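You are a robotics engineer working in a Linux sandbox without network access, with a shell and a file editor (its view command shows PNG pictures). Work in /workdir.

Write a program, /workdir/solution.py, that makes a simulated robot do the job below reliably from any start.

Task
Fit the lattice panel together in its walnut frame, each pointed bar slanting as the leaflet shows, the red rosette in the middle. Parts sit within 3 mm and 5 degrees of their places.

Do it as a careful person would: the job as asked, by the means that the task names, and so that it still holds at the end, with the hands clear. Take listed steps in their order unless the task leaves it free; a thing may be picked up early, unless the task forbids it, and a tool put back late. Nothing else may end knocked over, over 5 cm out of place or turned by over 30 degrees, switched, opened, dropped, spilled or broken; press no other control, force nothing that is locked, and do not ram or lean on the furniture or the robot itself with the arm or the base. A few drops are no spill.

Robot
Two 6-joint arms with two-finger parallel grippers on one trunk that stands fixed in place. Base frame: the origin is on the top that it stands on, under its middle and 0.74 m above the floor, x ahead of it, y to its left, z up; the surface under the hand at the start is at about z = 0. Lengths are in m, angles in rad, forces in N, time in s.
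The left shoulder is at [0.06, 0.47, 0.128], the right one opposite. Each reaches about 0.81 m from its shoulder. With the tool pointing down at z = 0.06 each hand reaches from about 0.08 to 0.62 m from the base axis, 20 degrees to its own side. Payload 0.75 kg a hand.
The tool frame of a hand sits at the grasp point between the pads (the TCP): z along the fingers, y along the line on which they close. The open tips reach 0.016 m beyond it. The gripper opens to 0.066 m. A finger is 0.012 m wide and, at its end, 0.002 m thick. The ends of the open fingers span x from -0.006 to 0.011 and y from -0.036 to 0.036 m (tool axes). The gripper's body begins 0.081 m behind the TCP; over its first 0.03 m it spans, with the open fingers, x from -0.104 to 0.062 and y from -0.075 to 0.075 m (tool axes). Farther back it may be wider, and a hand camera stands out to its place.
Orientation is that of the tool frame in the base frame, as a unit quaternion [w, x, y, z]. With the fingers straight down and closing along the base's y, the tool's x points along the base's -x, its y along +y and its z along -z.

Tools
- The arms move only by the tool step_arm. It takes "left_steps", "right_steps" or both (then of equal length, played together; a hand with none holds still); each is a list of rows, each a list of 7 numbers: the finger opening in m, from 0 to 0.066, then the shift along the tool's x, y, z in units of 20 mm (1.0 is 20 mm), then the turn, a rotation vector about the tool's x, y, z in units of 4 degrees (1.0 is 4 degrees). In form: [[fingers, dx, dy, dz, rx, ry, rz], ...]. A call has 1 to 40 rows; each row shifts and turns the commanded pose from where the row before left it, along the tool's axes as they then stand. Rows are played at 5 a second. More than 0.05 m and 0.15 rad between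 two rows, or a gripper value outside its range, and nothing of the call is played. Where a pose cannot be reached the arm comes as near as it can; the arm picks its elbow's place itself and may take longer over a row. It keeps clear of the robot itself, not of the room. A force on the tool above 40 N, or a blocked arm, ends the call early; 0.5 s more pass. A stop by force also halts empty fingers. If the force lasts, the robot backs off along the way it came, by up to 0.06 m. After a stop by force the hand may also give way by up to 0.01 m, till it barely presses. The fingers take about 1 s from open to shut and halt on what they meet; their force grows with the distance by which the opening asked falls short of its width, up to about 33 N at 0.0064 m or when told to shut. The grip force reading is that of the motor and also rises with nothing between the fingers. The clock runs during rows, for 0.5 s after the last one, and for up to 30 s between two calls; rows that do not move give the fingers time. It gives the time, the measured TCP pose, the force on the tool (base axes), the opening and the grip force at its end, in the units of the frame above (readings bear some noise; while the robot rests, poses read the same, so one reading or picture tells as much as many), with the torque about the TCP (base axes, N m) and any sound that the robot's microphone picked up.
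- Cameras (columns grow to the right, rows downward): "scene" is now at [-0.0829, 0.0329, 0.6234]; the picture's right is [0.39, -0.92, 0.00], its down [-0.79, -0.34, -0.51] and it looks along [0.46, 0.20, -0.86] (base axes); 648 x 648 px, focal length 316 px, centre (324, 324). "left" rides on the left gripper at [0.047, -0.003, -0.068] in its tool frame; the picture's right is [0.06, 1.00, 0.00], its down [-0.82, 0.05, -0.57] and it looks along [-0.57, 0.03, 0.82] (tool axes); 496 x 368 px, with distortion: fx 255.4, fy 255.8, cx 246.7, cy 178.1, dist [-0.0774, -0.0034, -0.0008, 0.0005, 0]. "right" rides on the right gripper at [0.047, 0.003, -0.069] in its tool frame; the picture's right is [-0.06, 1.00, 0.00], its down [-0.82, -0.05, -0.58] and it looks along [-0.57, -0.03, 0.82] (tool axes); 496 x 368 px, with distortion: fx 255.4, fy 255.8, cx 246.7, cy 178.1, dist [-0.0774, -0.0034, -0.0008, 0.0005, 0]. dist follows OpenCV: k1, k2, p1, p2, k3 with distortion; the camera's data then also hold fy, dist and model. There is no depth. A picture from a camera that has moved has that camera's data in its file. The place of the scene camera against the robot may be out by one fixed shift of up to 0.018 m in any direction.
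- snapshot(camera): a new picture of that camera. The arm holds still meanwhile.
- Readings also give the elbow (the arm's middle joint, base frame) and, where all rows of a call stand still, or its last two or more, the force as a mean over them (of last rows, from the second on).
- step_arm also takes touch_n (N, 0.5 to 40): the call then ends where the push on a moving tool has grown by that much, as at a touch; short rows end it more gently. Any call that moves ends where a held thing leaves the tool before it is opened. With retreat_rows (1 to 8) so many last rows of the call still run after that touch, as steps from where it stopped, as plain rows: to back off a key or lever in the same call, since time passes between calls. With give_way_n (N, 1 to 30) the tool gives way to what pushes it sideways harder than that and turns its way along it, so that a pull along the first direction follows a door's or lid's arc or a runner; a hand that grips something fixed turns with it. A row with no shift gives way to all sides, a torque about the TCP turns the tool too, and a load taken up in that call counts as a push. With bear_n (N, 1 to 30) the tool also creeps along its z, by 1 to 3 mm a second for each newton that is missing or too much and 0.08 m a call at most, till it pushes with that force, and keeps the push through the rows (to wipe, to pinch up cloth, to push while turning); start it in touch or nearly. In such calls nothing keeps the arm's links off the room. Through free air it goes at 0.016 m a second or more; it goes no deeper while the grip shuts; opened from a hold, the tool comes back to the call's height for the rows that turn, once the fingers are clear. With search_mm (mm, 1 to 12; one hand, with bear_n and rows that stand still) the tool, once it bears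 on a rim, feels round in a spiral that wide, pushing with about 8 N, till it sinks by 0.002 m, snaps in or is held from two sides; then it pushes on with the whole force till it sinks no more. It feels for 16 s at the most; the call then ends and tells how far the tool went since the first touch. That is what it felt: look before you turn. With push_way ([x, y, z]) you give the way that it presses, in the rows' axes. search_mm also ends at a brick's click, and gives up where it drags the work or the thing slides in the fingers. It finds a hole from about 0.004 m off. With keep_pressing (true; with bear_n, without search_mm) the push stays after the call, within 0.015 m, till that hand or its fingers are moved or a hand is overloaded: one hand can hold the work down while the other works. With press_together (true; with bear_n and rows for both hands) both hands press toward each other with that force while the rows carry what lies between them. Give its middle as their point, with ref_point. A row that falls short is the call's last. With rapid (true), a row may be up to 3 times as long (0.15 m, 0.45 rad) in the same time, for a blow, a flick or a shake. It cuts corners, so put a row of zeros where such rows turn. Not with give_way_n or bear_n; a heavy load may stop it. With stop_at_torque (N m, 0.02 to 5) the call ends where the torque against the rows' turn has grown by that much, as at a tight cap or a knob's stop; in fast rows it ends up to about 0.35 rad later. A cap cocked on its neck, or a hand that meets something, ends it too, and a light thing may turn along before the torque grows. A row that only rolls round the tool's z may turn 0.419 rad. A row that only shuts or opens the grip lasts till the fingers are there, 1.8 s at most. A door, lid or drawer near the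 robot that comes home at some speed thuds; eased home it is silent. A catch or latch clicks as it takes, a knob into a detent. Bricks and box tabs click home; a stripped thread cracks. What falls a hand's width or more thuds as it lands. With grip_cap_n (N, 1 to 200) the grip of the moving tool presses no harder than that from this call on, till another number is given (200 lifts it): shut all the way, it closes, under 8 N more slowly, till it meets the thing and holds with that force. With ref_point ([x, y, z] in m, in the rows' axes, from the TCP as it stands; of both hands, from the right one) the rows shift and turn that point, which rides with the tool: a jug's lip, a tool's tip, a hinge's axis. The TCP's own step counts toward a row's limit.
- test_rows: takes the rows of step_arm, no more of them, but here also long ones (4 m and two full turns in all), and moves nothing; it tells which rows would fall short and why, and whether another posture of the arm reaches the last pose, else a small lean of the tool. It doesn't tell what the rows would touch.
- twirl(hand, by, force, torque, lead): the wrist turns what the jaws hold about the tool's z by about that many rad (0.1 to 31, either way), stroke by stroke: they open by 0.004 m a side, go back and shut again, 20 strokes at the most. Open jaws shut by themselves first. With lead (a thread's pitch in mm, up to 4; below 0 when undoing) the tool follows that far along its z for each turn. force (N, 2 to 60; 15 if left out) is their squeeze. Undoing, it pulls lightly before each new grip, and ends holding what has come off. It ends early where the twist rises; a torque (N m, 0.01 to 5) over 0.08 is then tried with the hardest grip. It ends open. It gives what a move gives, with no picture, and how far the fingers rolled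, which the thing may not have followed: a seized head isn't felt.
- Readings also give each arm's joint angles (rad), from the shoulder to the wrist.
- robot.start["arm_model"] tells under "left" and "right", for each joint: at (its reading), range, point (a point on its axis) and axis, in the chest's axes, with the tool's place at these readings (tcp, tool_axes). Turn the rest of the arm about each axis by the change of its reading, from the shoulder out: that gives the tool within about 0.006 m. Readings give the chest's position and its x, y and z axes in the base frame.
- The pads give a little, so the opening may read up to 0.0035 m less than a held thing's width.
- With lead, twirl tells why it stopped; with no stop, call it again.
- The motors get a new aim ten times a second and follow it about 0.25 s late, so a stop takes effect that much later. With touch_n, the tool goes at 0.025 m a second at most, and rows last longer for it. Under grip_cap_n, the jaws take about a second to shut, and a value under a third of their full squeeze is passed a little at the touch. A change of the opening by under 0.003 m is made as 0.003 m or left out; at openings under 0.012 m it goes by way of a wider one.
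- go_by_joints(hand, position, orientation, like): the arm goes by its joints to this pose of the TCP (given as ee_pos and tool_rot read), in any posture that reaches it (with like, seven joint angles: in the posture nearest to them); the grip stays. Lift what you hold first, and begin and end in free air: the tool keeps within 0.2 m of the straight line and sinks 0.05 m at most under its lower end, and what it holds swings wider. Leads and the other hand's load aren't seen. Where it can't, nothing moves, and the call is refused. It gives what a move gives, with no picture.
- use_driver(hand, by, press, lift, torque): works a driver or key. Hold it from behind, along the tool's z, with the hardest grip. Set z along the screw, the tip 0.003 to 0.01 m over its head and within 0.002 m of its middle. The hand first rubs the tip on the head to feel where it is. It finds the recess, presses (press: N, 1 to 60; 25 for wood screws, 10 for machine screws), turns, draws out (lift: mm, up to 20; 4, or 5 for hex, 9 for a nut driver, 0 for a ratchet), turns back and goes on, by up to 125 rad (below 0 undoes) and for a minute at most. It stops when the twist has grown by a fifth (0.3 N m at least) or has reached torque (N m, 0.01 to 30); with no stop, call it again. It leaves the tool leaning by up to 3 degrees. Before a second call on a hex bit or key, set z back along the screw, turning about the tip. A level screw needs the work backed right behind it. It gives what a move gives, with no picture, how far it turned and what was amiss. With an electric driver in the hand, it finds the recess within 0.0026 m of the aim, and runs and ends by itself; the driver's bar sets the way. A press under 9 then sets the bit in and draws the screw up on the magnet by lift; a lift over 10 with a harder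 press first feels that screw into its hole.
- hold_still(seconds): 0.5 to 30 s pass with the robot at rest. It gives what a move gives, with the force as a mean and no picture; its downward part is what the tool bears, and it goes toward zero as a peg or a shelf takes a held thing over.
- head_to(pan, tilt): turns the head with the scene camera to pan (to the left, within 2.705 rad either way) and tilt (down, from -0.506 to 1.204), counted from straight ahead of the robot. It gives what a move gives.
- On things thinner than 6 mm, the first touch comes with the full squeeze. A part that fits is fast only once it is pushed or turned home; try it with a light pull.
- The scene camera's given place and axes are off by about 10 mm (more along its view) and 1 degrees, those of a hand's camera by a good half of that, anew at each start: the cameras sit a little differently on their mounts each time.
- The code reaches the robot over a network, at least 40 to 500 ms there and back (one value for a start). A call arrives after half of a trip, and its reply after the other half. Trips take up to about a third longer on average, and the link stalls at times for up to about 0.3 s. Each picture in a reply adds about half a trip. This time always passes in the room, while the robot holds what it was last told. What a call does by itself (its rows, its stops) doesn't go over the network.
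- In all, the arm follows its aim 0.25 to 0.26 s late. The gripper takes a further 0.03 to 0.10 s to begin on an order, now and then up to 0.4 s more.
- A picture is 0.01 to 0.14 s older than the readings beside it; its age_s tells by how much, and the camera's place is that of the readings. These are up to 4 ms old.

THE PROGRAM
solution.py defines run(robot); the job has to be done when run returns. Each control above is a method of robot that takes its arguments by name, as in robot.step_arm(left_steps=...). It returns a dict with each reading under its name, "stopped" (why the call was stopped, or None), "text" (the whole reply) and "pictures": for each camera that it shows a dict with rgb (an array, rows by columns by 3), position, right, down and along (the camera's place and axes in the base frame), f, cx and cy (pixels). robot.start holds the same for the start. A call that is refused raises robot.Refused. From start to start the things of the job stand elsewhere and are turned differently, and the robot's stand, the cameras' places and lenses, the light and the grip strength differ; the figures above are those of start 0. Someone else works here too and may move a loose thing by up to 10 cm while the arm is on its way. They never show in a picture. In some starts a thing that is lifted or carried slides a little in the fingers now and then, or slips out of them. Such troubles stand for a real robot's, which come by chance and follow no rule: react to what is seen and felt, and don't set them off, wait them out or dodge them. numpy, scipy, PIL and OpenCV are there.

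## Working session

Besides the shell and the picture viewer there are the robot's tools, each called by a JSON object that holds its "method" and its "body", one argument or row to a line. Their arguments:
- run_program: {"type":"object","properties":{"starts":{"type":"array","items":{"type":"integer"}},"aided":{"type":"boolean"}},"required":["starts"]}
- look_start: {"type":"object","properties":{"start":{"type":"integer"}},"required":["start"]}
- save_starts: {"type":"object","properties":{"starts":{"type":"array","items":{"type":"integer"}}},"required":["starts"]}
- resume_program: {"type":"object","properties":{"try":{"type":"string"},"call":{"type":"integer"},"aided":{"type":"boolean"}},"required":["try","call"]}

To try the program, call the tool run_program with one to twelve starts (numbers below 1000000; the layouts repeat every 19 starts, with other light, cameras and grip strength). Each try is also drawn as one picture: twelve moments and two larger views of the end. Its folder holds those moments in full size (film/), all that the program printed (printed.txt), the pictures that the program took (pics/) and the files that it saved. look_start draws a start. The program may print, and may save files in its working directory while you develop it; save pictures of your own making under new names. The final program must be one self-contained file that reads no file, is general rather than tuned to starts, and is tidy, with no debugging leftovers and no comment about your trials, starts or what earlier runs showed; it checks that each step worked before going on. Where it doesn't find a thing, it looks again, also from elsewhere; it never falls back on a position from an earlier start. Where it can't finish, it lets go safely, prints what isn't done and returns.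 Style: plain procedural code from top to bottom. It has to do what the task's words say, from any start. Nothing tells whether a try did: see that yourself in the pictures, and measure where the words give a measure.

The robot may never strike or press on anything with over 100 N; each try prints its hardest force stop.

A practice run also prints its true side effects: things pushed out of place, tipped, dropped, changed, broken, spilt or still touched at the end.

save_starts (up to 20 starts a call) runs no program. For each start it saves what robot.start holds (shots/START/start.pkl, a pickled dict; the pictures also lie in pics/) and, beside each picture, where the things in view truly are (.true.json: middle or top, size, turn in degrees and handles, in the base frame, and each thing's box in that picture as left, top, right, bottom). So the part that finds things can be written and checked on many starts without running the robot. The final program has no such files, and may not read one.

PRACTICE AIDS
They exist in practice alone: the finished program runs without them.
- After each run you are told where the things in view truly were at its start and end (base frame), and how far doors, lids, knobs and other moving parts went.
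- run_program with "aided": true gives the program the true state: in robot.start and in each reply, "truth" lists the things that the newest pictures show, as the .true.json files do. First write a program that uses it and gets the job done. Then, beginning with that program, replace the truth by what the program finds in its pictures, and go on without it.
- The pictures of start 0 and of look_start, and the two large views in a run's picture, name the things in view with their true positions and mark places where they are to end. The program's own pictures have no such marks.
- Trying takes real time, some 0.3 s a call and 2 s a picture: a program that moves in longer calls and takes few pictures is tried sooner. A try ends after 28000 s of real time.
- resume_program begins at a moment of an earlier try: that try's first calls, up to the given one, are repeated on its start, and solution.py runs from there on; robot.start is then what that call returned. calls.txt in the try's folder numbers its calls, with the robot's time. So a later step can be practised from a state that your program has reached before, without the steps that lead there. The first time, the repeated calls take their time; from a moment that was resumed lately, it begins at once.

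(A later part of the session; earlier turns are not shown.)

```bash
cd /workdir; cat src/c_arm.py; cat src/d_survey.py
```

```text
# ---------------------------------------------------------------- the arms

JOINTS = [0, 1, 3, 4, 5, 6]
# how far the shoulder and the elbow give per N m, and how far the other joints trail their aim
GIVE = 0.0083
DRAG = np.array([0.004, 0, 0, 0.0015, 0.001, 0.004])
OPEN = 0.066
TRAVEL = 0.08
DOWN = np.diag([1.0, -1.0, -1.0])
WAIST = 1.335
NOTHING = np.zeros((0, 3))
BODY = np.array([(x, y, z) for z in (-0.081, -0.111) for x, y in
                 ((-0.104, -0.03), (-0.104, 0.03), (-0.03, -0.075), (-0.03, 0.075), (0.035, -0.075), (0.035, 0), (0.035, 0.075))]
                + [(-0.104, 0, -0.15), (0, -0.075, -0.081), (0, 0.075, -0.081)]
                + [(x, y, -0.2) for x in (-0.035, 0.035) for y in (-0.035, 0.035)])
CAMERA = np.array([(x, y, z) for x, z in ((0.064, -0.056), (0.075, -0.078)) for y in (-0.022, 0.022)])
FINGERS = np.array([(0, y, z) for y, z in ((-0.02, 0.012), (0.02, 0.012), (-0.045, -0.04), (0.045, -0.04))])
FINGER = np.array([(7.7, 0, 16), (-1.5, 0, 16), (-30, 5, -62), (-10, 100, -55), (19, 70, -37), (19, 24, -36), (7.7, 2, 16)]) * 1e-3


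def make_arm(start, hand):
    model = start['arm_model'][hand]
    chest = placed(start['chest position'], squared(start['chest axes']))
    axes = np.array(model['axis'])[JOINTS] @ chest[:3, :3].T
    home = chest @ placed(model['tcp'], squared(model['tool_axes']))
    at = np.array(model['at'])[JOINTS]
    return dict(hand=hand, at=at, read=at, home=home, aim=home, limits=np.array(model['range'])[JOINTS],
                axes=axes / np.linalg.norm(axes, axis=1)[:, None], points=apply(chest, np.array(model['point'])[JOINTS]),
                mount=inv(home) @ camera_pose(start['pictures'][hand]), errors=np.zeros(12), way=np.zeros(6), sag=np.zeros(6), doubt=1e-3,
                opening=OPEN, width=start[hand + '_gripper_width'], load=NOTHING, parked=False)


def forward(arm, q, jacobian=False):
    R, t = np.eye(3), np.zeros(3)
    axes, points = np.zeros((6, 3)), np.zeros((6, 3))
    for j in range(6):
        axes[j], points[j] = R @ arm['axes'][j], R @ arm['points'][j] + t
        S = turn(axes[j] * (q[j] - arm['at'][j]))
        R, t = S @ R, S @ (t - points[j]) + points[j]
    T = placed(t, R) @ arm['home']
    return (T, np.c_[np.cross(axes, T[:3, 3] - points), axes].T) if jacobian else T


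def gap(A, B):
    """The shift and the turn from pose A to pose B, in base axes."""
    return np.r_[B[:3, 3] - A[:3, 3], turn_of(B[:3, :3] @ A[:3, :3].T)]


def solve(arm, T, q):
    q = np.array(q, float)
    for _ in range(15):
        now, J = forward(arm, q, True)
        error = gap(now, T)
        if np.abs(error).max() < 2e-5:
            return q
        step = np.linalg.solve(J.T @ J + 1e-6 * np.eye(6), J.T @ error)
        q += step * min(1, 0.5 / np.abs(step).max())
    return None


def wrist_reach(arm, T):
    return np.linalg.norm(apply(T, [0, 0, -0.2]) - arm['points'][1])


def posture(arm, T):
    """The joint angles, elbow up, that put the tool at T with some room to spare; None if there are none."""
    if not 0.15 < wrist_reach(arm, T) < 0.592:
        return None
    out = apply(T, [0, 0, -0.2]) - arm['points'][1]
    side, bearing = np.sign(arm['axes'][0, 2]), np.arctan2(out[1], out[0])
    spread, rise = np.arccos(np.linalg.norm(out) / 0.607), np.arctan2(out[2], np.hypot(*out[:2]))
    q = np.array([side * bearing, 1.37 - rise - spread, 0.2 + 2 * spread, 0, np.pi / 2 + rise - spread, 0])
    now, J = forward(arm, q, True)
    q[5] = np.sign(J[5, 5]) * wrapped(yaw_of(T) - yaw_of(now))
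    q = solve(arm, T, q)
    if q is None:
        return None
    q[5] = wrapped(q[5] - arm['errors'][5]) + arm['errors'][5]
    room = np.minimum(q - arm['errors'][:6] - arm['limits'][:, 0], arm['limits'][:, 1] - q + arm['errors'][:6])
    return q if room.min() > 0.09 and q[4] > 0.2 and abs(q[0] - arm['errors'][0]) < WAIST + 0.01 else None


def joints(arm):
    return arm['read'] + arm['errors'][:6]


def tool(arm):
    return forward(arm, joints(arm))


def true_camera(arm, read, errors):
    return forward(arm, read + errors[:6]) @ arm['mount'] @ twist(errors[6:])


def take_reading(job, reply):
    for hand, arm in job['arms'].items():
        q = np.array(reply[hand + '_joint angles'])[JOINTS]
        T, J = forward(arm, q, True)
        arm['read'] = q + np.linalg.pinv(J[:3]) @ (reply[hand + '_ee_pos'] - T[:3, 3])
        arm['width'], force = reply[hand + '_gripper_width'], reply[hand + '_wrist_force']
        arm['torque'] = J.T @ np.r_[force, np.cross(-0.2 * T[:3, 2], force)]


def mask_fingers(view, T, width):
    for side in (-1, 1):
        outline = (FINGER + [0, width / 2, 0]) * [1, side, 1]
        cv2.fillPoly(view['fingers'], [pixels(view, apply(T, outline)).astype(np.int32)], 1)
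    view['fingers'] = cv2.dilate(view['fingers'], np.ones((15, 15), np.uint8))


def look(job, arm):
    picture = job['robot'].snapshot(camera=arm['hand'])['pictures'][arm['hand']]
    view = make_view(picture, arm.get('mat'))
    read = solve(arm, view['T'] @ inv(arm['mount']), arm['read'])
    arm.update(mat=view['mat'], read=arm['read'] if read is None else read)
    view['T'] = true_camera(arm, arm['read'], arm['errors'])
    mask_fingers(view, tool(arm), arm['width'])
    return view


def trailing(arm, q):
    """How far friction keeps each joint behind its aim, on the way that it is going; the shoulder's grows with its load."""
    reach = np.linalg.norm((apply(forward(arm, q), [0, 0, -0.2]) - arm['points'][1])[:2])
    torque = np.where(arm['way'] > 0, [0, 2.3 * reach, 0.8, 0, 0, 0], [0, 4 * reach, 1.05, 0, 0, 0])
    return arm['way'] * (DRAG + GIVE * torque)


def learn_sag(arm, lag, distance):
    """Refines each joint's sag from how far off its aim it came to rest, less what friction and contact account for (a Kalman filter)."""
    behind = arm['way'] * DRAG
    behind[1:3] = -GIVE * arm['torque'][1:3]
    doubt = arm['doubt'] + 0.001 ** 2 + (0.015 * distance) ** 2
    gain = doubt / (doubt + 0.004 ** 2)
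    arm.update(sag=arm['sag'] + gain * (lag + behind - arm['sag']), doubt=doubt * (1 - gain))


def follow(job, arm, path, opening=None):
    """Takes the arm through these joint angles, a row each, aiming past the joints' friction. False if it was stopped."""
    arm['opening'] = arm['opening'] if opening is None else opening
    arm['parked'] = False
    first = last = joints(arm)
    rows = []
    for q in path:
        moves = np.abs(q - last) > 0.0012
        arm['way'], last = np.where(moves, np.sign(q - last), arm['way']), np.where(moves, q, last)
        asked = q - arm['errors'][:6] - arm['sag'] + trailing(arm, q)
        aim = forward(arm, asked)
        step = twist_of(inv(arm['aim']) @ aim)
        n = int(max(np.linalg.norm(step[:3]) / 0.048, np.linalg.norm(step[3:]) / 0.145)) + 1
        for k in range(n):
            shift = turn(-step[3:] * k / n) @ step[:3] / n
            rows.append([float(v) for v in (arm['opening'], *shift / 0.02, *step[3:] / n / np.radians(4))])
        arm['aim'] = aim
    for k in range(0, len(rows), 40):
        reply = job['robot'].step_arm(**{arm['hand'] + '_steps': rows[k:k + 40]})
        take_reading(job, reply)
        if reply['stopped'] or 'out of reach' in reply['text']:
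            arm.update(aim=forward(arm, arm['read']), way=np.zeros(6))
            return False
    learn_sag(arm, arm['read'] - asked, np.linalg.norm((joints(arm) - first)[:5]))
    DBG['miss'] = gap(forward(arm, path[-1]), tool(arm))  #D
    DBG['follows'].append(dict(hand=arm['hand'], time=DBG['time'], first=first, path=np.array(path), end=joints(arm), miss=DBG['miss'], sag=arm['sag'], torque=arm['torque'], way=arm['way'], caller=[sys._getframe(i).f_code.co_name for i in (1, 2, 3)]))  #D
    return True


def between(A, B, t):
    d = gap(A, B) * t
    return placed(A[:3, 3] + d[:3], turn(d[3:]) @ A[:3, :3])


def glide(job, arm, poses, opening=None, pace=0.02):
    """Takes the tool in straight lines through these poses, by pace a row at the most."""
    path, A = [joints(arm)], tool(arm)
    for B in poses:
        d = gap(A, B)
        n = int(max(np.linalg.norm(d[:3]), 0.15 * np.linalg.norm(d[3:])) / pace) + 1
        for k in range(1, n + 1):
            path.append(solve(arm, between(A, B, k / n), path[-1]))
            if path[-1] is None:
                return False
        A = B
    return follow(job, arm, path[1:], opening)


def settle(job, arm, T, within=0.001, tries=4):
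    """Corrects the tool's pose until the readings put it at T."""
    for _ in range(tries):
        error = gap(tool(arm), T)
        if max(np.linalg.norm(error[:3]), 0.1 * np.linalg.norm(error[3:])) < within:
            return True
        if not glide(job, arm, [T]):
            return False
    return np.linalg.norm(gap(tool(arm), T)[:3]) < 0.004


def grip(job, arm, opening, rows=1):
    """Moves the fingers alone."""
    arm['opening'] = opening
    take_reading(job, job['robot'].step_arm(**{arm['hand'] + '_steps': [[opening, 0, 0, 0, 0, 0, 0]] * rows}))


def raised(T, height):
    return placed([0, 0, height]) @ T


def carried(Ts, points):
    return np.einsum('...ij,nj->...ni', Ts[..., :3, :3], points) + Ts[..., None, :3, 3]


def clearance(job, Ts, load):
    """How far a hand at each of these poses, with what it holds, stays from the leaflets, the trunk and the arms' bases."""
    P = carried(Ts, np.vstack([BODY, FINGERS, CAMERA, load]))
    room = np.minimum(easel_distance(job['easels'], P), np.hypot(P[..., 0], P[..., 1]) - np.where(P[..., 2] < 0.03, 0.05, 0.035))
    radius = np.repeat([0.088, 0.088, 0.06, 0.07], [len(BODY), len(FINGERS), len(CAMERA), len(load)])
    for arm in job['arms'].values():
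        off = np.linalg.norm(P[..., :2] - arm['points'][1, :2], axis=-1)
        room = np.minimum(room, np.maximum(off - radius, P[..., 2] - 0.22))
    return room.min(-1)


def strain(job, arm, Ts):
    """How awkward each of these working poses and the way down to it are: 0 if easy, infinite if out of reach."""
    above = Ts.copy()
    above[..., 2, 3] = np.maximum(above[..., 2, 3], TRAVEL)
    both = np.stack([Ts, above])
    out = carried(both, [[0, 0, -0.2]])[..., 0, :] - arm['points'][1]
    reach, bearing = np.linalg.norm(out, axis=-1), np.arctan2(out[0, ..., 1], out[0, ..., 0])
    waist = np.abs(bearing - np.sign(arm['axes'][0, 2]) * arm['errors'][0])
    slope = np.arcsin(out[..., 2] / reach) - np.arccos(np.minimum(reach / 0.607, 1))
    forearm = np.stack([np.cos(bearing) * np.cos(slope), np.sin(bearing) * np.cos(slope), np.sin(slope)], -1)
    hinge = np.cross(forearm, Ts[..., :3, 2])
    bend = np.linalg.norm(hinge, axis=-1)
    roll = np.arccos(np.clip((hinge * Ts[..., :3, 1]).sum(-1) / (bend + 1e-9), -1, 1))
    room = clearance(job, both, NOTHING).min(0)
    low = carried(Ts, np.vstack([BODY, CAMERA]))[..., 2].min(-1)
    margins = np.stack([(0.59 - reach.max(0)) / 0.04, (reach.min(0) - 0.155) / 0.03, (WAIST - waist) / 0.05, (2.75 - roll.max(0)) / 0.3,
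                        (bend.min(0) - 0.3) / 0.2, (room - 0.008) / 0.03, (low - 0.022) / 0.025])
    return np.where(margins.min(0) > 0, 6 * (np.maximum(1 - margins, 0) ** 2).sum(0), np.inf)


def spread_out(arm, stops):
    path = []
    for a, b in zip(stops, stops[1:]):
        speed = forward(arm, (a + b) / 2, True)[1] @ (b - a)
        n = int(max(np.linalg.norm(speed[:3]) / 0.035, np.linalg.norm(speed[3:]) / 0.125)) + 1
        path += [a + (b - a) * k / n for k in range(1, n + 1)]
    return path


def travel(job, arm, T, opening=None):
    """Takes the tool to T above the things on the table, by the shortest way round that stays clear."""
    for other in job['arms'].values():
        if other is not arm and not other['parked'] and not park(job, other):
            return False
    return swing(job, arm, T, opening)


def swing(job, arm, T, opening=None):
    now = tool(arm)
    if now[2, 3] < TRAVEL - 0.015 and not glide(job, arm, [raised(now, TRAVEL - now[2, 3])]):
        return False
    a, b, goal = joints(arm), posture(arm, raised(T, max(0, TRAVEL - T[2, 3]))), posture(arm, T)
    if b is None or goal is None:
        return False
    ways = [[a, b], [a, np.r_[a[:5], b[5]], b], [a, np.r_[b[:5], a[5]], b]]
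    for radius in (0.44, 0.36, 0.28):
        tucked = posture(arm, placed(np.r_[arm['points'][1, :2] + [radius, 0], max(now[2, 3], TRAVEL + 0.01)], turn([0, 0, np.pi]) @ DOWN))
        via = [[np.r_[waist, tucked[1:5], roll] for roll in (a[5], b[5])] for waist in (a[0], b[0])]
        ways += [[a, via[0][0], via[1][1], b], [a, via[0][0], via[0][1], via[1][1], b], [a, via[0][0], via[1][0], via[1][1], b]]
    best = None
    for stops in ways:
        path = spread_out(arm, stops + [goal])
        poses = np.array([forward(arm, q) for q in path])
        room = np.minimum(clearance(job, poses, arm['load']), poses[:, 2, 3] - min(TRAVEL, T[2, 3]) + 0.035)
        cost = len(path) + 3000 * np.maximum(0.02 - room, 0).max() + 300 * np.maximum(0.02 - room, 0).sum()
        if best is None or cost < best[0]:
            best = cost, path
        if room.min() > 0.02 and stops is ways[0]:
            break
    path = [a] + best[1]
    return follow(job, arm, path[1:-1] + [goal + (path[-2] - goal) * rest for rest in (0.4, 0.12, 0)], opening)


def park(job, arm):
    T = placed(np.r_[arm['points'][1, :2] + [0.27, 0], 0.27], turn([0, 0, np.pi]) @ DOWN)
    arm['parked'] = swing(job, arm, T) or swing(job, arm, T)
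    return arm['parked']


# ---------------------------------------------------------------- looking round and calibrating

ARM_SIGMA = np.r_[0.012, 0.012, 0.012, 0.03, 0.03, 0.06, 0.006, 0.006, 0.008, 0.01, 0.01, 0.01]
PANS = (0.45, 0.0, -0.45)


def scene_views(job):
    for arm in job['arms'].values():
        if not arm['parked']:
            park(job, arm)
    views = []
    for pan, fix in zip(PANS, job['fixes']):
        job['robot'].head_to(pan=pan, tilt=1.0)
        views.append(make_view(job['robot'].snapshot(camera='scene')['pictures']['scene']))
        views[-1]['T'] = fix @ views[-1]['T']
    return views


def level(T, z=0.0):
    return flat(T[0, 3], T[1, 3], z, yaw_of(T))


def quarter_turn(T, like):
    """The turn by whole right angles that brings T's heading nearest to that of another pose."""
    return flat(0, 0, 0, np.round((yaw_of(like) - yaw_of(T)) / (np.pi / 2)) * np.pi / 2)


def frame_in(view, near, half, cell, least=0.4):
    """The frame as a view of uncertain pose shows it, fitted with full freedom; None if it isn't found."""
    for _, T in find_things(view, 'frame', near, half, cell, least)[:1]:
        body = dict(shape=SHAPES['frame'], T=T, sigma=np.r_[0.02, 0.02, 0.012, 0.04, 0.04, 0.06])
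        span = view['f'] * 0.012 / np.linalg.norm(view['T'][:3, 3] - T[:3, 3])
        if fit(view, [body], [max(2, round(span * k)) for k in (1.5, 1, 0.5, 0.25, 0, 0)]) and body['support'] > 0.45 and body['met'] > 30:
            return body
    return None


def frame_on_table(views):
    found = [f for view in views for f in find_things(view, 'frame', *TABLE, 0.004, 0.35)]
    return max(found, key=lambda f: f[0])[1] if found else None


def adjust(job):
    """Finds the joints' offsets, the cameras' seats and the frame's place that best explain all sightings of the frame.
    False, with nothing changed, if they can't be explained."""
    arms = list(job['arms'].values())
    sigma = np.r_[ARM_SIGMA, ARM_SIGMA, 0.05, 0.05, 0.2]
    guess = job['frame']

    def misfit(z):
        x = z * sigma
        frame = guess @ flat(x[24], x[25], 0, x[26])
        out = [z]
        for k, arm in enumerate(arms):
            for read, seen, whiten in arm['sightings']:
                out.append(whiten @ twist_of(inv(true_camera(arm, read, x[12 * k:12 * k + 12]) @ seen) @ frame))
        return np.concatenate(out)

    result = least_squares(misfit, np.r_[arms[0]['errors'], arms[1]['errors'], 0, 0, 0] / sigma, max_nfev=15)
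    note('adjust', [len(arm['sightings']) for arm in arms], 'worst %.1f %.1f' % (np.abs(result.fun[:27]).max(), np.abs(result.fun[27:]).max()))  #D
    if np.abs(result.fun).max() > 4.5:
        return False
    x = result.x * sigma
    job['frame'] = guess @ flat(x[24], x[25], 0, x[26])
    for k, arm in enumerate(arms):
        arm['errors'] = x[12 * k:12 * k + 12]
    return True


def viewpoint(job, arm, bearing, back, height, aside):
    """A pose from which the hand's camera faces the frame, as near as the arm allows to the one asked for."""
    centre, shoulder = job['frame'][:2, 3], arm['points'][1, :2]
    way = np.arctan2(*(shoulder - centre)[::-1]) + bearing
    wanted = centre + back * np.array([np.cos(way), np.sin(way)])
    spots = table_grid(wanted, 0.2, 0.02).reshape(-1, 3)[:, :2]
    spots = spots[np.linalg.norm(spots - centre, axis=1) > 0.06]
    poses = np.array([flat(*spot, height, np.arctan2(*(spot - centre)[::-1]) + aside) @ placed([0, 0, 0], DOWN) for spot in spots])
    return poses[(strain(job, arm, poses) + np.linalg.norm(spots - wanted, axis=1) / 0.03).argmin()]


def calibrate(job, arm):
    """Looks at the frame from several sides to learn where the hand and its camera truly are. False if the sightings disagree."""
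    for stand in ((0, 0.13, 0.16, 0), (-0.8, 0.09, 0.09, -0.3), (-1.6, 0.11, 0.15, 0), (0, 0.07, 0.08, 0.3),
                  (0.8, 0.11, 0.15, 0.3), (1.6, 0.09, 0.09, 0), (0, 0.18, 0.1, -0.3)):
        if not travel(job, arm, viewpoint(job, arm, *stand), OPEN):
            continue
        view = look(job, arm)
        body = frame_in(view, job['frame'][:2, 3], 0.07, 0.003, 0.25)
        if body is None:
            save('noframe', view)  #D
            continue
        turned = quarter_turn(body['T'], job['frame'])
        cov = np.kron(np.eye(2), turned[:3, :3].T) @ body['cov'] @ np.kron(np.eye(2), turned[:3, :3])
        whiten = np.linalg.inv(np.linalg.cholesky(4 * cov + np.diag(np.r_[[3e-4] * 3, [1.5e-3] * 3] ** 2)))
        arm['sightings'].append((arm['read'], inv(view['T']) @ body['T'] @ turned, whiten))
        if not adjust(job):
            return False
    return len(arm['sightings']) >= 3


def footprint_distance(kind, T, P):
    """How far points lie, seen from above, outside a thing of this kind at T."""
    _, length, width, _ = OUTLINES[SORT[kind]]
    local = np.abs(apply(inv(level(T)), P)[..., :2])
    if kind == 'rosette':
        return np.linalg.norm(local, axis=-1) - length
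    off = local - [length, width]
    return np.linalg.norm(np.maximum(off, 0), axis=-1) + np.minimum(off.max(-1), 0)


def list_parts(job, views, least=0.52):
    """What the scene views show of loose parts on the table."""
    parts = []
    for kind in ('strip', 'bar', 'rosette'):
        found = sorted((f for view in views for f in find_things(view, kind, *TABLE, 0.003, least)), key=lambda f: -f[0])
        for _, T in found:
            same = any(p['kind'] == kind and footprint_distance(kind, p['T'], T[:3, 3]) < 0.011 for p in parts)
            if not same and easel_distance(job['easels'], T[:3, 3]) > 0 and footprint_distance('frame', job['frame'], T[:3, 3]) > 0:
                parts.append(dict(kind=kind, T=T))
    return parts


def survey(job, least=0.52):
    """Finds the frame and the loose parts anew, with both arms out of the way."""
    views = scene_views(job)
    T = frame_on_table(views)
    if T is not None:
        job['frame'] = T @ quarter_turn(T, job['frame'])
    job['parts'] = list_parts(job, views, least)
    note('survey', job['frame'][:2, 3] * 1e3, [p['kind'] for p in job['parts']])  #D


def begin(robot):
    """Finds the frame, calibrates both hands and the scene camera on it, reads the leaflet and lists the parts."""
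    job = dict(robot=robot, arms={hand: make_arm(robot.start, hand) for hand in ('left', 'right')}, fixes=[np.eye(4)] * len(PANS),
               easels=find_easels([make_view(robot.start['pictures']['scene'])]), places=[], parts=[], ready=False)
    DBG['job'] = job  #D
    views = scene_views(job)
    for _ in range(5):
        job.update(easels=find_easels(views), frame=frame_on_table(views))
        for arm in job['arms'].values():
            arm.update(sightings=[], errors=np.zeros(12))
        before = views
        agreed = job['frame'] is not None and all(calibrate(job, arm) for arm in job['arms'].values())
        views = scene_views(job)
        if not agreed:
            continue
        seen = [[frame_in(view, job['frame'][:2, 3], 0.06, 0.003) for view in pair] for pair in zip(before, views)]
        shifts = [gap(a['T'] @ quarter_turn(a['T'], b['T']), b['T']) for a, b in seen if a and b]
        note('shifts', [mm(d) for d in shifts])  #D
        if shifts and min(np.hypot(d[0], d[1]) + 0.1 * abs(d[5]) for d in shifts) < 0.004:
            break
    else:
        return job
    for k, (view, (_, body)) in enumerate(zip(views, seen)):
        if body is not None:
            job['fixes'][k] = job['frame'] @ inv(body['T'] @ quarter_turn(body['T'], job['frame']))
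            view['T'] = job['fixes'][k] @ view['T']
    job['easels'] = find_easels(views)
    job['parts'] = list_parts(job, views)
    slants = [s for s in (read_slants(view, job['easels']) for view in views + before) if s is not None]
    note('slants', len(slants), np.sum(slants, 0).ravel(), [p['kind'] for p in job['parts']])  #D
    if slants:
        job.update(places=list_places(np.sum(slants, 0)), ready=True)
    return job


def list_places(slants):
    """Where each part belongs, in the frame's axes."""
    places = [('lower', flat(x, 0, 0.0153, np.pi / 2)) for x in (0.032, -0.032)]
    places += [('upper', flat(0, y, 0.0153, 0)) for y in (0.032, -0.032)]
    places += [('rosette', flat(0, 0, 0.0193, np.pi / 4))]
    places += [('bar', flat(0.064 * (1 - r), 0.064 * (1 - c), 0.0153, -np.sign(slants[r, c]) * np.pi / 4))
               for r in range(3) for c in range(3) if (r, c) != (1, 1)]
    return [dict(kind=kind, T=T, done=False) for kind, T in places]
```

```bash
cd /workdir; cat src/e_plan.py; cat src/x_debug.py
```

```text
# ---------------------------------------------------------------- choosing grasps

PITCHES = np.radians([0, 12, -12, 23, -23, 33, -33])
ROLLS = np.radians([0, 10, -10, 20, -20])
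# per sort: where the fingertips take hold, along it and above its middle, their opening, and its tilt on entering the frame
HOLDS = dict(strip=(0.07, -0.004, 0.026, 0.06), bar=(0, -0.004, 0.026, 0.12), rosette=(0, 0.002, OPEN, 0.17))
# per sort: how far its feet lie from its middle, along it and below it
FEET = dict(strip=(0.0965, 0.009), bar=(0.039, 0.009), rosette=(0.0195, 0.013))
TIP = placed([0.0035, 0, 0.016])


def grasp(sort, pitch, roll=0.0):
    """The tool's pose in a part's own axes; the camera is over the part's +x end."""
    along, height, opening, _ = HOLDS[sort]
    height += 0.005 * abs(np.sin(pitch)) + (0.5 if sort == 'rosette' else 0.25) * opening * abs(np.sin(roll))
    return placed([along, 0, height], turn([roll, 0, 0]) @ turn([0, pitch, 0]) @ DOWN) @ inv(TIP)


def headings(sort, T, ways):
    """The poses that are the same as T for a part of this sort; a round one is given in so many ways."""
    n = ways if sort == 'rosette' else 2
    return np.array([T @ flat(0, 0, 0, 2 * np.pi * k / n) for k in range(n)])


def free_room(job, P, but=None):
    """How far points on the table lie from the frame and the loose parts."""
    things = [dict(kind='frame', T=job['frame'])] + [p for p in job['parts'] if p is not but]
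    return np.min([footprint_distance(t['kind'], t['T'], P) for t in things], axis=0)


def picking(job, arm, part):
    """The strain of picking a part up, for each pitch of the tool; and the best heading and roll for each."""
    sort = SORT[part['kind']]
    poses = headings(sort, part['T'], 16)
    rolls = ROLLS[:1] if sort == 'rosette' else ROLLS
    Ts = poses[:, None, None] @ np.array([[grasp(sort, pitch, roll) for pitch in PITCHES] for roll in rolls])
    span = HOLDS[sort][2] / 2 + 0.005
    room = free_room(job, carried(Ts, [(x, y, 0.005) for x in (-0.005, 0.012) for y in (-span, span)]), part).min(-1)
    cost = strain(job, arm, Ts) + 8 * np.abs(rolls)[:, None] + np.maximum(0.004 - room, 0) / 0.001
    cost = cost.reshape(-1, len(PITCHES))
    return cost.min(0), [(poses[k // len(rolls)], rolls[k % len(rolls)]) for k in cost.argmin(0)]


def entering(job, arm, place, grasps):
    """The strain of fitting a part into its place, by heading and grasp; and the headings."""
    sort = SORT[place['kind']]
    poses = headings(sort, place['T'], 4)
    stages = np.array([leaning(sort, -0.002, 0, 0.018, 0, 0), leaning(sort, 0.002, 0, 0, HOLDS[sort][3], 0)])
    return strain(job, arm, (job['frame'] @ poses)[None, :, None] @ stages[:, None, None] @ grasps).max(0), poses


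def leaning(sort, back, side, sink, tilt, swing):
    """A part's pose against its seat: the foot of its leading end drawn back, aside and sunk below the strips' tops,
    and the rest tilted up and swung about that foot."""
    length, half = FEET[sort]
    return placed([length - back, side, 0.018 - half - sink], turn([0, 0, swing]) @ turn([0, tilt, 0])) @ placed([-length, 0, half])


def resting_spots(job, part):
    """Poses on the free table where a part could be set down to be gripped anew, and the strain for lack of room at each."""
    sort = SORT[part['kind']]
    _, length, width, height = OUTLINES[sort]
    along = HOLDS[sort][0]
    spots = np.array([flat(x, y, height / 2, yaw) for x in np.arange(0.13, 0.5, 0.025) for y in np.arange(-0.3, 0.31, 0.025)
                      for yaw in np.arange(6) * np.pi / 6])
    reach = 0.036 if sort == 'rosette' else 0.018
    P = carried(spots, [(x, 0, 0) for x in np.linspace(-length, length, 9)] + [(x, y, 0) for x in (-along, along) for y in (-reach, reach)])
    room = np.minimum(free_room(job, P, part), easel_distance(job['easels'], P) - 0.01).min(-1)
    return spots[room > 0.012], np.maximum(0.03 - room[room > 0.012], 0) / 0.005


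def handing_on(job, part, places, arm, grasps):
    """For each grasp, the least strain of setting the part down where some arm can take it on to one of the places, and that pose."""
    sort = SORT[part['kind']]
    spots, cramped = resting_spots(job, part)
    spots = np.stack([spots, spots @ flat(0, 0, 0, np.pi)])
    later = np.array([grasp(sort, pitch) for pitch in PITCHES])
    onward = np.full(spots.shape[1], np.inf)
    for other in job['arms'].values():
        fitting = np.min([entering(job, other, place, later)[0].min(0) for place in places], axis=0) + 4 * np.abs(PITCHES)
        onward = np.minimum(onward, (strain(job, other, spots[:, :, None] @ later).min(0) + fitting).min(-1, initial=np.inf))
    cost = (strain(job, arm, spots[:, :, None] @ grasps) + (onward + cramped)[:, None]).reshape(-1, len(grasps))
    if not len(cost):
        return np.full(len(grasps), np.inf), [None] * len(grasps)
    return cost.min(0), spots.reshape(-1, 4, 4)[cost.argmin(0)]


def next_move(job, places):
    """Which loose part to take next, with which arm and pitch, and for which of the places; None if no part can be reached."""
    kind = places[0]['kind']
    parts = [p for p in job['parts'] if p['kind'] in (kind, SORT[kind])]
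    arms = list(job['arms'].values())
    if not parts:
        return None
    grasps = np.array([grasp(SORT[kind], pitch) for pitch in PITCHES])
    picks = np.array([[picking(job, arm, part)[0] + 4 * np.abs(PITCHES) + 0.5 * arm['parked'] + 5 * part.get('misses', 0)
                       for arm in arms] for part in parts])
    fits = np.array([[entering(job, arm, place, grasps)[0].min(0) for arm in arms] for place in places])
    direct = picks[:, None] + fits[None]
    cost = np.minimum(direct.min((2, 3)), 12 + np.minimum(picks.min((1, 2))[:, None] + fits.min((1, 2)), 1000))
    for i, j in sorted(zip(*linear_sum_assignment(cost)), key=lambda pair: cost[pair]):
        ways, place = direct[i, j], places[j]
        if ways.min() > cost[i, j]:
            relayed = np.array([pick + handing_on(job, parts[i], [place], arm, grasps)[0] for pick, arm in zip(picks[i], arms)])
            if relayed.min() + 4 < ways.min():
                ways = relayed
        if np.isfinite(ways.min()):
            a, p = np.unravel_index(ways.argmin(), ways.shape)
            note('move', kind, parts[i]['T'][:2, 3] * 1e3, '->', place['T'][:2, 3] * 1e3, arms[a]['hand'], 'pitch %.0f' % np.degrees(PITCHES[p]), 'cost %.1f direct %.1f' % (ways.min(), direct[i, j].min()))  #D
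            return dict(part=parts[i], arm=arms[a], pitch=p, place=place, direct=ways.min() == direct[i, j].min())
    return None


import os, pickle, sys, time
np.set_printoptions(precision=1, suppress=True, linewidth=190)
START = int(os.getcwd().split('start')[-1]) if 'start' in os.getcwd() else 0
LOG = []
DBG = dict(truth=None, time=0, n=0, reply=None, follows=[], lines=[])


def draw(view, *es, s=2):
    im = cv2.resize(view['rgb'].astype(np.uint8), None, fx=s, fy=s, interpolation=cv2.INTER_CUBIC)
    for e in [e for e in es if e is not None]:
        for uv, f, g, h in zip(e['uv'], e['found'], e['good'], e['hidden']):
            cv2.circle(im, tuple(int(round(v)) for v in (uv + 0.5) * s - 0.5), s // 2, (0, 255, 0) if g else (0, 0, 255) if h else (255, 0, 0) if f else (255, 0, 255), -1)
    return im


def note(*a):
    DBG['lines'].append(' '.join(str(x) for x in ("%4.0f" % DBG["time"], *a)))
    if 'start' in os.getcwd():
        open('notes.txt', 'a').write(DBG['lines'][-1] + '\n')
    else:
        print(DBG['lines'][-1])


def save(name, view, *es):
    DBG['n'] += 1
    cv2.imwrite('d%03d_%s.jpg' % (DBG['n'], name), draw(view, *es)[..., ::-1], [cv2.IMWRITE_JPEG_QUALITY, 80])


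def guard(f, job):
    import traceback
    try:
        f(job)
    except Exception:
        print('CRASH', traceback.format_exc())


def mm(d):
    return np.r_[np.asarray(d[:3]) * 1e3, np.degrees(d[3:])]


def truth(name):
    return [t for t in DBG['truth'] or [] if name in t['name']]


class Spy:
    def __init__(self, robot):
        self.robot, self.start, self.Refused = robot, robot.start, robot.Refused
        DBG['truth'] = robot.start.get('truth')

    def __getattr__(self, name):
        def call(**kw):
            r = getattr(self.robot, name)(**kw)
            if r.get('truth'):
                DBG['truth'] = r['truth']
            if 'time' in r:
                DBG['time'] = r['time']
            if name == 'step_arm':
                DBG['reply'] = r
                extra = [l for l in r['text'].split('\n') if not l.startswith(('time', 'left_', 'right_', 'chest', 'head', 'left joints', 'right joints', 'truth', 'stops so far'))]
                if r['stopped'] or extra:
                    note('STOP' if r['stopped'] else 'note', r['stopped'], [x[:200] for x in extra[:3]])
            LOG.append((name, kw, r))
            return r
        return call


def true_feet(job, arm, seat):
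    fr = truth('lattice frame')
    ps = truth(dict(strip='maple', bar='oak bar', rosette='rosette')[SORT[arm['kind']]])
    if not fr or not ps:
        return ''
    F = flat(*fr[0]['centre'][:2], 0, np.radians(fr[0]['yaw']))
    F = F @ quarter_turn(F, job['frame'])
    c = (tool(arm) @ arm['held'])[:3, 3]
    p = min(ps, key=lambda t: np.linalg.norm(t['centre'] - c))
    return 'true %s tilt %s' % (apply(inv(F @ seat), p['centre']) * 1e3, p['tilt'])


def dump(job):
    count = lambda w: sum(w in l for l in DBG['lines'])
    print({w: count(w) for w in ('RETRY', 'lead again', ' trail', 'STOP', 'LOST', 'SET DOWN', 'NOT SEEN', 'NO PANEL', 'NOT HELD', 'FRAME MOVED', 'survey', 'PRESS', 'back') if count(w)}, 'cpu %.0f' % time.process_time())
    pickle.dump((job['robot'].start, LOG, {k: v for k, v in job.items() if k != 'robot'}), open('log.pkl', 'wb'))
    pickle.dump(DBG['follows'], open('follows.pkl', 'wb'))
```

```bash
cd /workdir; cat src/f_place.py
```

```text
# ---------------------------------------------------------------- picking up and setting down

PAD = np.array([0.003, 0, 0.010])
FRESH = np.array([0.0015, 0.0015, 0.001, 0.015, 0.01, 0.012])
STEADY = np.array([0.0004, 0.0002, 0.0002, 0.002, 0.015, 0.002])
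SLID = np.array([0.004, 0.0005, 0.004, 0.005, 0.08, 0.005])
SLIDES = [(0, 0), (0, -0.07), (0, 0.07), (0.005, 0), (0, -0.15), (0, 0.15), (0.01, 0)] + [(0, a * s) for a in (0.25, 0.4, 0.6, 0.85) for s in (-1, 1)]
WIDTHS = dict(strip=(0.004, 0.0105), bar=(0.004, 0.0105), rosette=(0.047, 0.058))


def backed(T, distance):
    return T @ placed([0, 0, -distance])


def notch_side(view, T):
    """Above 0 if a strip's notches are on top, below 0 if they are underneath: how much darker it is there than next to them."""
    near = np.sign(apply(inv(T), view['T'][:3, 3])[1])
    xs = np.array([-0.032, 0.032])[:, None] + np.r_[-0.003:0.003:5j, -0.015, -0.012, 0.012, 0.015]
    darker = []
    for y, z in ((-0.002, 0.009), (0.004, -0.005)):
        uv = pixels(view, apply(T, np.stack(np.broadcast_arrays(xs, near * y, z), -1)))
        light = np.log(sample(view['rgb'], uv)[..., 0] + 8)
        in_sight = (sample(1 - view['fingers'][..., None], uv) > 0).all((1, 2))
        darker.append((np.minimum(light[:, 5:7].mean(1), light[:, 7:].mean(1)) - light[:, :5].mean(1))[in_sight].max(initial=0))
    note('notch %.2f %.2f' % tuple(darker), [t['tilt'] for t in truth('maple') if np.linalg.norm(t['centre'][:2] - T[:2, 3]) < 0.02])  #D
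    return darker[0] - darker[1]


def locate(job, arm, part, half):
    """Looks at a loose part from close by and corrects its pose. False if it isn't there."""
    view = look(job, arm)
    sort, T = SORT[part['kind']], part['T']
    found = [P for _, P in find_things(view, sort, T[:2, 3], half, 0.0015, 0.4) if footprint_distance('frame', job['frame'], P[:3, 3]) > 0]
    for P in sorted(found, key=lambda P: np.linalg.norm(P[:2, 3] - T[:2, 3]))[:2]:
        bodies = [dict(shape=SHAPES['upper' if part['kind'] == 'strip' else part['kind']], T=P @ placed([along, 0, 0]),
                       sigma=np.array([0.008, 0.004, 0.0003, 0, 0, 0 if sort == 'rosette' else 0.06]))
                  for along in ((0, 0.006, -0.006) if sort == 'strip' else (0,))]
        for body in bodies:
            body['e'] = fit(view, [body], (12, 6, 3, 2, 2))  #D
            fit(view, [body], (12, 6, 3, 2, 2))  #F
        body = max(bodies, key=lambda b: b['support'])
        note('locate', part['kind'], mm(gap(T, body['T'])), 'support %.2f met %.0f' % (body['support'], body['met']))  #D
        save('locate', view, body['e'])  #D
        if body['support'] > 0.6 and body['met'] > 8:
            part['T'] = body['T']
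            side = notch_side(view, part['T']) if part['kind'] == 'strip' else 0
            if abs(side) > 0.25:
                part['kind'] = 'lower' if side > 0 else 'upper'
            return True
    save('notfound', view)  #D
    return False


def hold_on(job, move):
    """The tool's pose for gripping the move's part where it now lies; None if it is out of reach."""
    cost, ways = picking(job, move['arm'], move['part'])
    T, roll = ways[move['pitch']]
    return T @ grasp(SORT[move['part']['kind']], PITCHES[move['pitch']], roll) if np.isfinite(cost[move['pitch']]) else None


def held_body(arm, held, sigma):
    return dict(shape=SHAPES[arm['kind']], T=tool(arm) @ held, held=True, pivot=apply(inv(held), PAD),
                sigma=sigma * [1, 1, 1, 1, 1, arm['kind'] != 'rosette'])


def see_held(arm, view, sigma, others=()):
    """Fits the held part to the view, also where it has slid or swung in the fingers, and takes note. False if it isn't seen."""
    best = held_body(arm, arm['held'], sigma)
    e = fit(view, [best, *others], (5, 3, 2) if sigma is STEADY else (16, 8, 4, 2, 2))  #D
    fit(view, [best, *others], (5, 3, 2) if sigma is STEADY else (16, 8, 4, 2, 2))  #F
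    first = best['support']  #D
    usual, needed = arm['support'] if sigma is STEADY else 0.85, best['support'] + 0.05
    for down, swing_by in SLIDES:
        if best['support'] > (usual - 0.05 if abs(swing_by) < 0.2 else 0.65):
            break
        body = held_body(arm, placed(PAD + [0, 0, down], turn([0, swing_by, 0])) @ placed(-PAD) @ arm['held'], SLID)
        e2 = fit(view, [body, *others], (12, 6, 3, 2))  #D
        fit(view, [body, *others], (12, 6, 3, 2))  #F
        if body['support'] > max(best['support'], needed) and body['met'] > 8:
            best = body
            e = e2  #D
    DBG['held'] = e, 'slid %s %.2f %.2f %.0f' % (mm(twist_of(inv(tool(arm) @ arm['held']) @ best['T'])), first, best['support'], best['met'])  #D
    if best['support'] < 0.45:
        return False
    arm.update(held=inv(tool(arm)) @ best['T'], support=max(best['support'], usual - 0.03 if sigma is STEADY else 0))
    arm['load'] = apply(arm['held'], SHAPES[arm['kind']]['points'][::25])
    return True


def holding(arm):
    low, high = WIDTHS[SORT[arm['kind']]]
    return arm['opening'] == 0 and low < arm['width'] < high


def let_go(job, arm):
    grip(job, arm, min(arm['width'] + (0.008 if arm['kind'] == 'rosette' else 0.013), OPEN), 2)
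    arm['load'] = NOTHING
    glide(job, arm, [backed(tool(arm), 0.015)], pace=0.005)
    glide(job, arm, [raised(tool(arm), 0.035)], OPEN)


def approach(job, move):
    """Brings the open hand over the move's part, by sight. The pose for gripping it, or None."""
    arm, part = move['arm'], move['part']
    over = backed(hold_on(job, move), 0.06)
    if part['kind'] == 'strip':
        sides = np.array([over @ placed([0, y * (-1) ** part['misses'], 0]) for y in (0.05, -0.05, 0.03, -0.03, 0)])
        over = sides[(strain(job, arm, sides) + [0, 1, 2, 3, 9]).argmin()]
    if not travel(job, arm, over, OPEN):
        return None
    if not locate(job, arm, part, 0.04):
        job['parts'] = [p for p in job['parts'] if p is not part]
        return None
    if part['kind'] != move['place']['kind']:
        part['misses'] -= part['kind'] != 'strip'
        return None
    opening = HOLDS[SORT[part['kind']]][2]
    T = hold_on(job, move)
    for _ in range(4):
        if T is None:
            break
        over = backed(T, 0.03)
        far = np.linalg.norm(gap(tool(arm), over)[3:]) > 0.3
        if not (travel(job, arm, over, opening) if far else glide(job, arm, [over], opening)) or not locate(job, arm, part, 0.012):
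            break
        T = hold_on(job, move)
        if T is not None and np.linalg.norm(gap(tool(arm), backed(T, 0.03)) * [1, 1, 1, 0.1, 0.1, 0.1]) < 0.006:
            return T
    return None


def fetch(job, move):
    """Finds the move's part, grips and lifts it. False if the hand is empty afterwards."""
    arm, part = move['arm'], move['part']
    part['misses'] = part.get('misses', 0) + 1
    T = approach(job, move)
    if T is None:
        return False
    if not glide(job, arm, [backed(T, 0.02), T], pace=0.007) or not settle(job, arm, T, 0.002, 2):
        glide(job, arm, [backed(T, 0.04)])
        return False
    note('at grasp', mm(gap(tool(arm), T)), DBG['reply'][arm['hand'] + '_wrist_force'])  #D
    T = tool(arm)
    grip(job, arm, 0.0)
    arm.update(kind=part['kind'], held=inv(grasp(SORT[part['kind']], PITCHES[move['pitch']])))
    note('width %.1f' % (arm['width'] * 1e3))  #D
    if not holding(arm):
        let_go(job, arm)
        return False
    glide(job, arm, [raised(T, 0.03)], pace=0.008)
    view = look(job, arm)
    if holding(arm) and see_held(arm, view, FRESH):
        note('held', DBG['held'][1], 'width %.1f' % (arm['width'] * 1e3))  #D
        save('held', view, DBG['held'][0])  #D
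        job['parts'] = [p for p in job['parts'] if p is not part]
        return True
    note('NOT HELD', arm['width'], DBG.get('held', 'xx')[1])  #D
    save('notheld', view)  #D
    if holding(arm):
        glide(job, arm, [T], pace=0.008)
        let_go(job, arm)
    return False


def set_down(job, arm, spot):
    """Stands the held part on the table at this pose. False if it didn't get there."""
    if spot is None or not travel(job, arm, raised(spot @ inv(arm['held']), 0.03)) or not holding(arm):
        return False
    see_held(arm, look(job, arm), STEADY)
    T = spot @ inv(arm['held'])
    if not glide(job, arm, [raised(T, 0.005)], pace=0.008):
        return False
    glide(job, arm, [raised(T, -0.0015)], pace=0.002)
    job['parts'].append(dict(kind=arm['kind'], T=level(tool(arm) @ arm['held'], spot[2, 3])))
    let_go(job, arm)
    return True


# ---------------------------------------------------------------- fitting

SEATED = np.array([0.0004, 0.0004, 0.0002, 0.01, 0.002, 0.004])
# per sort: how far the leading foot is drawn back for entering
BACK = dict(strip=0.002, bar=0.003, rosette=0.003)


def panel(job, T):
    """The frame at T and the parts in it, as bodies to be fitted."""
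    return [dict(shape=SHAPES['frame'], T=T, sigma=np.array([0.004, 0.004, 0.002, 0.006, 0.006, 0.02]))] + [
        dict(shape=SHAPES[p['kind']], T=T @ p['T'], sigma=SEATED, rides=True, place=p) for p in job['places'] if p['done']]


def fixed(bodies):
    return [dict(shape=b['shape'], T=b['T']) for b in bodies]


def see_panel(job, view, others=()):
    """Fits the frame and the parts in it to the view, from its last pose or from anywhere near it. The bodies, or None."""
    best, support = None, 0
    for attempt in range(3):
        near = level(job['seen'], job['seen'][2, 3])
        if attempt == 2:
            for _, T in find_things(view, 'frame', near[:2, 3], 0.11, 0.003, 0.2)[:1]:
                near = T @ quarter_turn(T, near)
        bodies = panel(job, near)
        e = fit(view, bodies + fixed(others), (24, 16, 10, 6, 3, 2) if attempt else (12, 6, 3, 2))  #D
        fit(view, bodies + fixed(others), (24, 16, 10, 6, 3, 2) if attempt else (12, 6, 3, 2))  #F
        share = sum(b['met'] for b in bodies) / (sum(b['shown'] for b in bodies) + 3)
        if attempt == 0:  #D
            DBG['panel'] = e, '%.2f %.0f' % (share, sum(b['met'] for b in bodies))  #D
        if share > support and bodies[0]['met'] > 10:
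            best, support = bodies, share
            DBG['panel'] = e, '%.2f %.0f' % (share, sum(b['met'] for b in bodies)) + '*' * attempt  #D
        if support > 0.72:
            break
    if support < 0.55:
        note('NO PANEL', DBG['panel'][1])  #D
        save('nopanel', view, DBG['panel'][0])  #D
        return None
    job['seen'] = best[0]['T']
    if np.linalg.norm(job['seen'][:2, 3] - job['frame'][:2, 3]) > 0.015:
        note('FRAME MOVED', mm(gap(job['frame'], job['seen'])))  #D
        job['home'] = job['seen'][:2, 3]
    job['frame'] = level(job['seen'])
    return best


def feet(job, arm, seat):
    """How far the leading and the trailing foot of the held part lie from where they belong, in the seat's axes."""
    length, half = FEET[SORT[arm['kind']]]
    points = np.array([[length, 0, -half], [-length, 0, -half]])
    return apply(inv(job['seen'] @ seat) @ tool(arm) @ arm['held'], points) - points


def watch(job, arm, seat):
    """Looks at the held part and the panel. Gives how far the part's feet are off, or None if either isn't seen."""
    if not holding(arm):
        return None
    view = look(job, arm)
    was = job['seen']  #D
    bodies = see_panel(job, view, [held_body(arm, arm['held'], STEADY)])
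    if not see_held(arm, view, STEADY, fixed(bodies or [])) or bodies is None:
        note('NOT SEEN', DBG['held'][1])  #D
        save('lost', view, DBG['held'][0])  #D
        return None
    off = feet(job, arm, seat)
    save('watch', view, DBG['panel'][0], DBG['held'][0])  #D
    note('   feet', off[0] * 1e3, off[1] * 1e3, DBG['held'][1], 'frame', mm(twist_of(inv(was) @ job['seen']))[[0, 1, 2, 5]], DBG['panel'][1], 'n', DBG['n'], true_feet(job, arm, seat))  #D
    return off


def pose_for(job, arm, seat, *lean):
    return job['seen'] @ seat @ leaning(SORT[arm['kind']], *lean) @ inv(arm['held'])


def feel(job, arm, seat, leans, pace=0.002):
    """Takes the held part through these poses against its seat and looks where its feet got to."""
    moved = glide(job, arm, [pose_for(job, arm, seat, *lean) for lean in leans], pace=pace)
    return watch(job, arm, seat) if moved else None


def sweep(n, cycles):
    """Shares of a way, each with a swing to and fro that dies down at the end."""
    t = np.arange(1, n + 1) / n
    return zip(t, np.sin(2 * np.pi * cycles * t) * np.minimum(1, 3 * (1 - t)))


def lead_in(job, arm, seat):
    """Lowers the tilted part until its leading foot is in. Where its feet then are, or None."""
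    sort = SORT[arm['kind']]
    back, tilt = BACK[sort], HOLDS[sort][3]
    note('  hover')  #D
    for _ in range(4):
        off = feel(job, arm, seat, [(back, 0, -0.005, tilt, 0)], 0.008)
        if off is None:
            return None
        if (np.abs(off[0] - [-back, 0, 0.023]) < [0.0015, 0.0015, 0.003]).all():
            break
    note('  lead')  #D
    if sort == 'strip':
        off = feel(job, arm, seat, [(back, 0, 0.002, tilt, 0)] + [(back, 0.0017 * w, 0.003 + 0.0045 * t, tilt + 0.03 * t, 0) for t, w in sweep(24, 2)])
    else:
        off = feel(job, arm, seat, [(back, 0, 0.008, tilt, 0)])
    if off is not None and off[0, 2] > 0.0128:
        note('  lead again')  #D
        off = feel(job, arm, seat, [(back + 0.001, 0.002 * w, 0.007 + 0.002 * t, tilt + 0.03, 0) for t, w in sweep(16, 1.5)])
    return off if off is not None and off[0, 2] < 0.0135 else None


def trail_in(job, arm, seat, off, width):
    """Pushes the leading foot home and lowers the trailing one, which feels from side to side. Where the feet then are, or None."""
    length = 2 * FEET[SORT[arm['kind']]][0]
    sink = np.clip(0.018 - off[0, 2], 0.006, 0.008)
    poised = np.arcsin((sink + 0.003) / length)
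    note('  home')  #D
    for _ in range(2):
        off = feel(job, arm, seat, [(sink * poised - 0.0014, 0, sink, poised, 0)], 0.0015)
        if off is None or off[0, 2] > 0.0145:
            return None
        if off[0, 0] > -0.0004 - sink * poised:
            break
    note('  trail')  #D
    back, side = min(-off[0, 0], sink * poised), np.clip(off[0, 1], -0.0005, 0.0005)
    return feel(job, arm, seat, [(back - (0.0006 + sink * poised) * t, side, sink + (0.009 - sink) * t, poised * (1 - t), width * w / length)
                                 for t, w in sweep(24, 2)])


def enter(job, arm, seat):
    """One go at putting the held part in, its leading foot first. True if both feet are in."""
    off = lead_in(job, arm, seat)
    for width in (0.0017, 0.0025, 0.0032):
        if off is None or off[0, 2] > 0.0145:
            return False
        off = trail_in(job, arm, seat, off, width)
        if off is not None and off[:, 2].max() < 0.0128:
            return True
    return False


def bring_back(job, arm, seat):
    """The frame creeps as parts are pushed home; draws it back by the part that is now in it."""
    drift = job['frame'][:2, 3] - job['home']
    if np.linalg.norm(drift) > 0.006:
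        note('  back', drift * 1e3)  #D
        shift = placed([*(-drift * min(1, 0.01 / np.linalg.norm(drift))), 0])
        glide(job, arm, [shift @ tool(arm)], pace=0.002)
        job['seen'] = shift @ job['seen']
        watch(job, arm, seat)


def insert(job, arm, place):
    """Fits the held part into its place and lets go of it. False if it didn't go in."""
    sort = SORT[arm['kind']]
    job['seen'] = job['frame']
    for attempt in range(6):
        cost, seats = entering(job, arm, place, inv(arm['held'])[None])
        seat = seats[cost.argmin()]
        above = pose_for(job, arm, seat, BACK[sort], 0, -0.022, HOLDS[sort][3], 0)
        far = np.linalg.norm(gap(tool(arm), above) * [1, 1, 0, 0.06, 0.06, 0.06]) > 0.02
        if not np.isfinite(cost.min()) or (far and not travel(job, arm, above)) or watch(job, arm, seat) is None:
            return False
        if np.abs(feet(job, arm, seat)[:, :2]).max() < 0.015 and enter(job, arm, seat):
            break
        note('  RETRY')  #D
        glide(job, arm, [raised(tool(arm), max(0.04 - feet(job, arm, seat)[:, 2].min(), 0))], pace=0.005)
    else:
        return False
    note('  down')  #D
    middle = np.clip(feet(job, arm, seat).mean(0), -0.0005, 0.0005)
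    off = feel(job, arm, seat, [(-middle[0], middle[1], 0.0135, 0, 0)])
    if off is not None:
        bring_back(job, arm, seat)
    if holding(arm):
        middle = np.clip(feet(job, arm, seat).mean(0), -0.0005, 0.0005)
        glide(job, arm, [pose_for(job, arm, seat, -middle[0], middle[1], 0.015 if sort == 'rosette' else 0.017, 0, 0)], pace=0.002)
    note('  release', feet(job, arm, seat)[:, 2] * 1e3)  #D
    let_go(job, arm)
    place['done'] = True
    view = look(job, arm)
    bodies = see_panel(job, view)
    save('after', view, DBG['panel'][0])  #D
    note('  after', bodies and ' '.join('%.2f/%.0f' % (b['support'], b['met']) for b in bodies), 'drift', (job['frame'][:2, 3] - job['home']) * 1e3)  #D
    return True


def assemble(job):
    job['home'] = job['frame'][:2, 3]
    for kind in ('lower', 'upper', 'rosette', 'bar'):
        surveys = 0
        for _ in range(40):
            places = [p for p in job['places'] if p['kind'] == kind and not p['done']]
            if not places:
                break
            move = next_move(job, places)
            if move is None:
                surveys += 1
                if surveys > 3:
                    return
                survey(job, 0.55 - 0.05 * surveys)
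                continue
            arm = move['arm']
            if not fetch(job, move) or (move['direct'] and insert(job, arm, move['place'])):
                continue
            if holding(arm):
                note('SET DOWN', move['direct'])  #D
                set_down(job, arm, handing_on(job, dict(kind=kind), [move['place']], arm, inv(arm['held'])[None])[1][0])
            if arm['opening'] == 0:
                note('LOST', arm['width'])  #D
                save('lost', look(job, arm))  #D
                if holding(arm):
                    return
                arm['load'] = NOTHING
                survey(job)
        else:
            return


def run(robot):
    robot = Spy(robot)  #D
    job = begin(robot)
    DBG['job'] = job  #D
    if job['ready']:
        guard(assemble, job)  #D
        assemble(job)  #F
    note('done', [int(p['done']) for p in job['places']])  #D
    for arm in job['arms'].values():
        park(job, arm)
    dump(job)  #D
```

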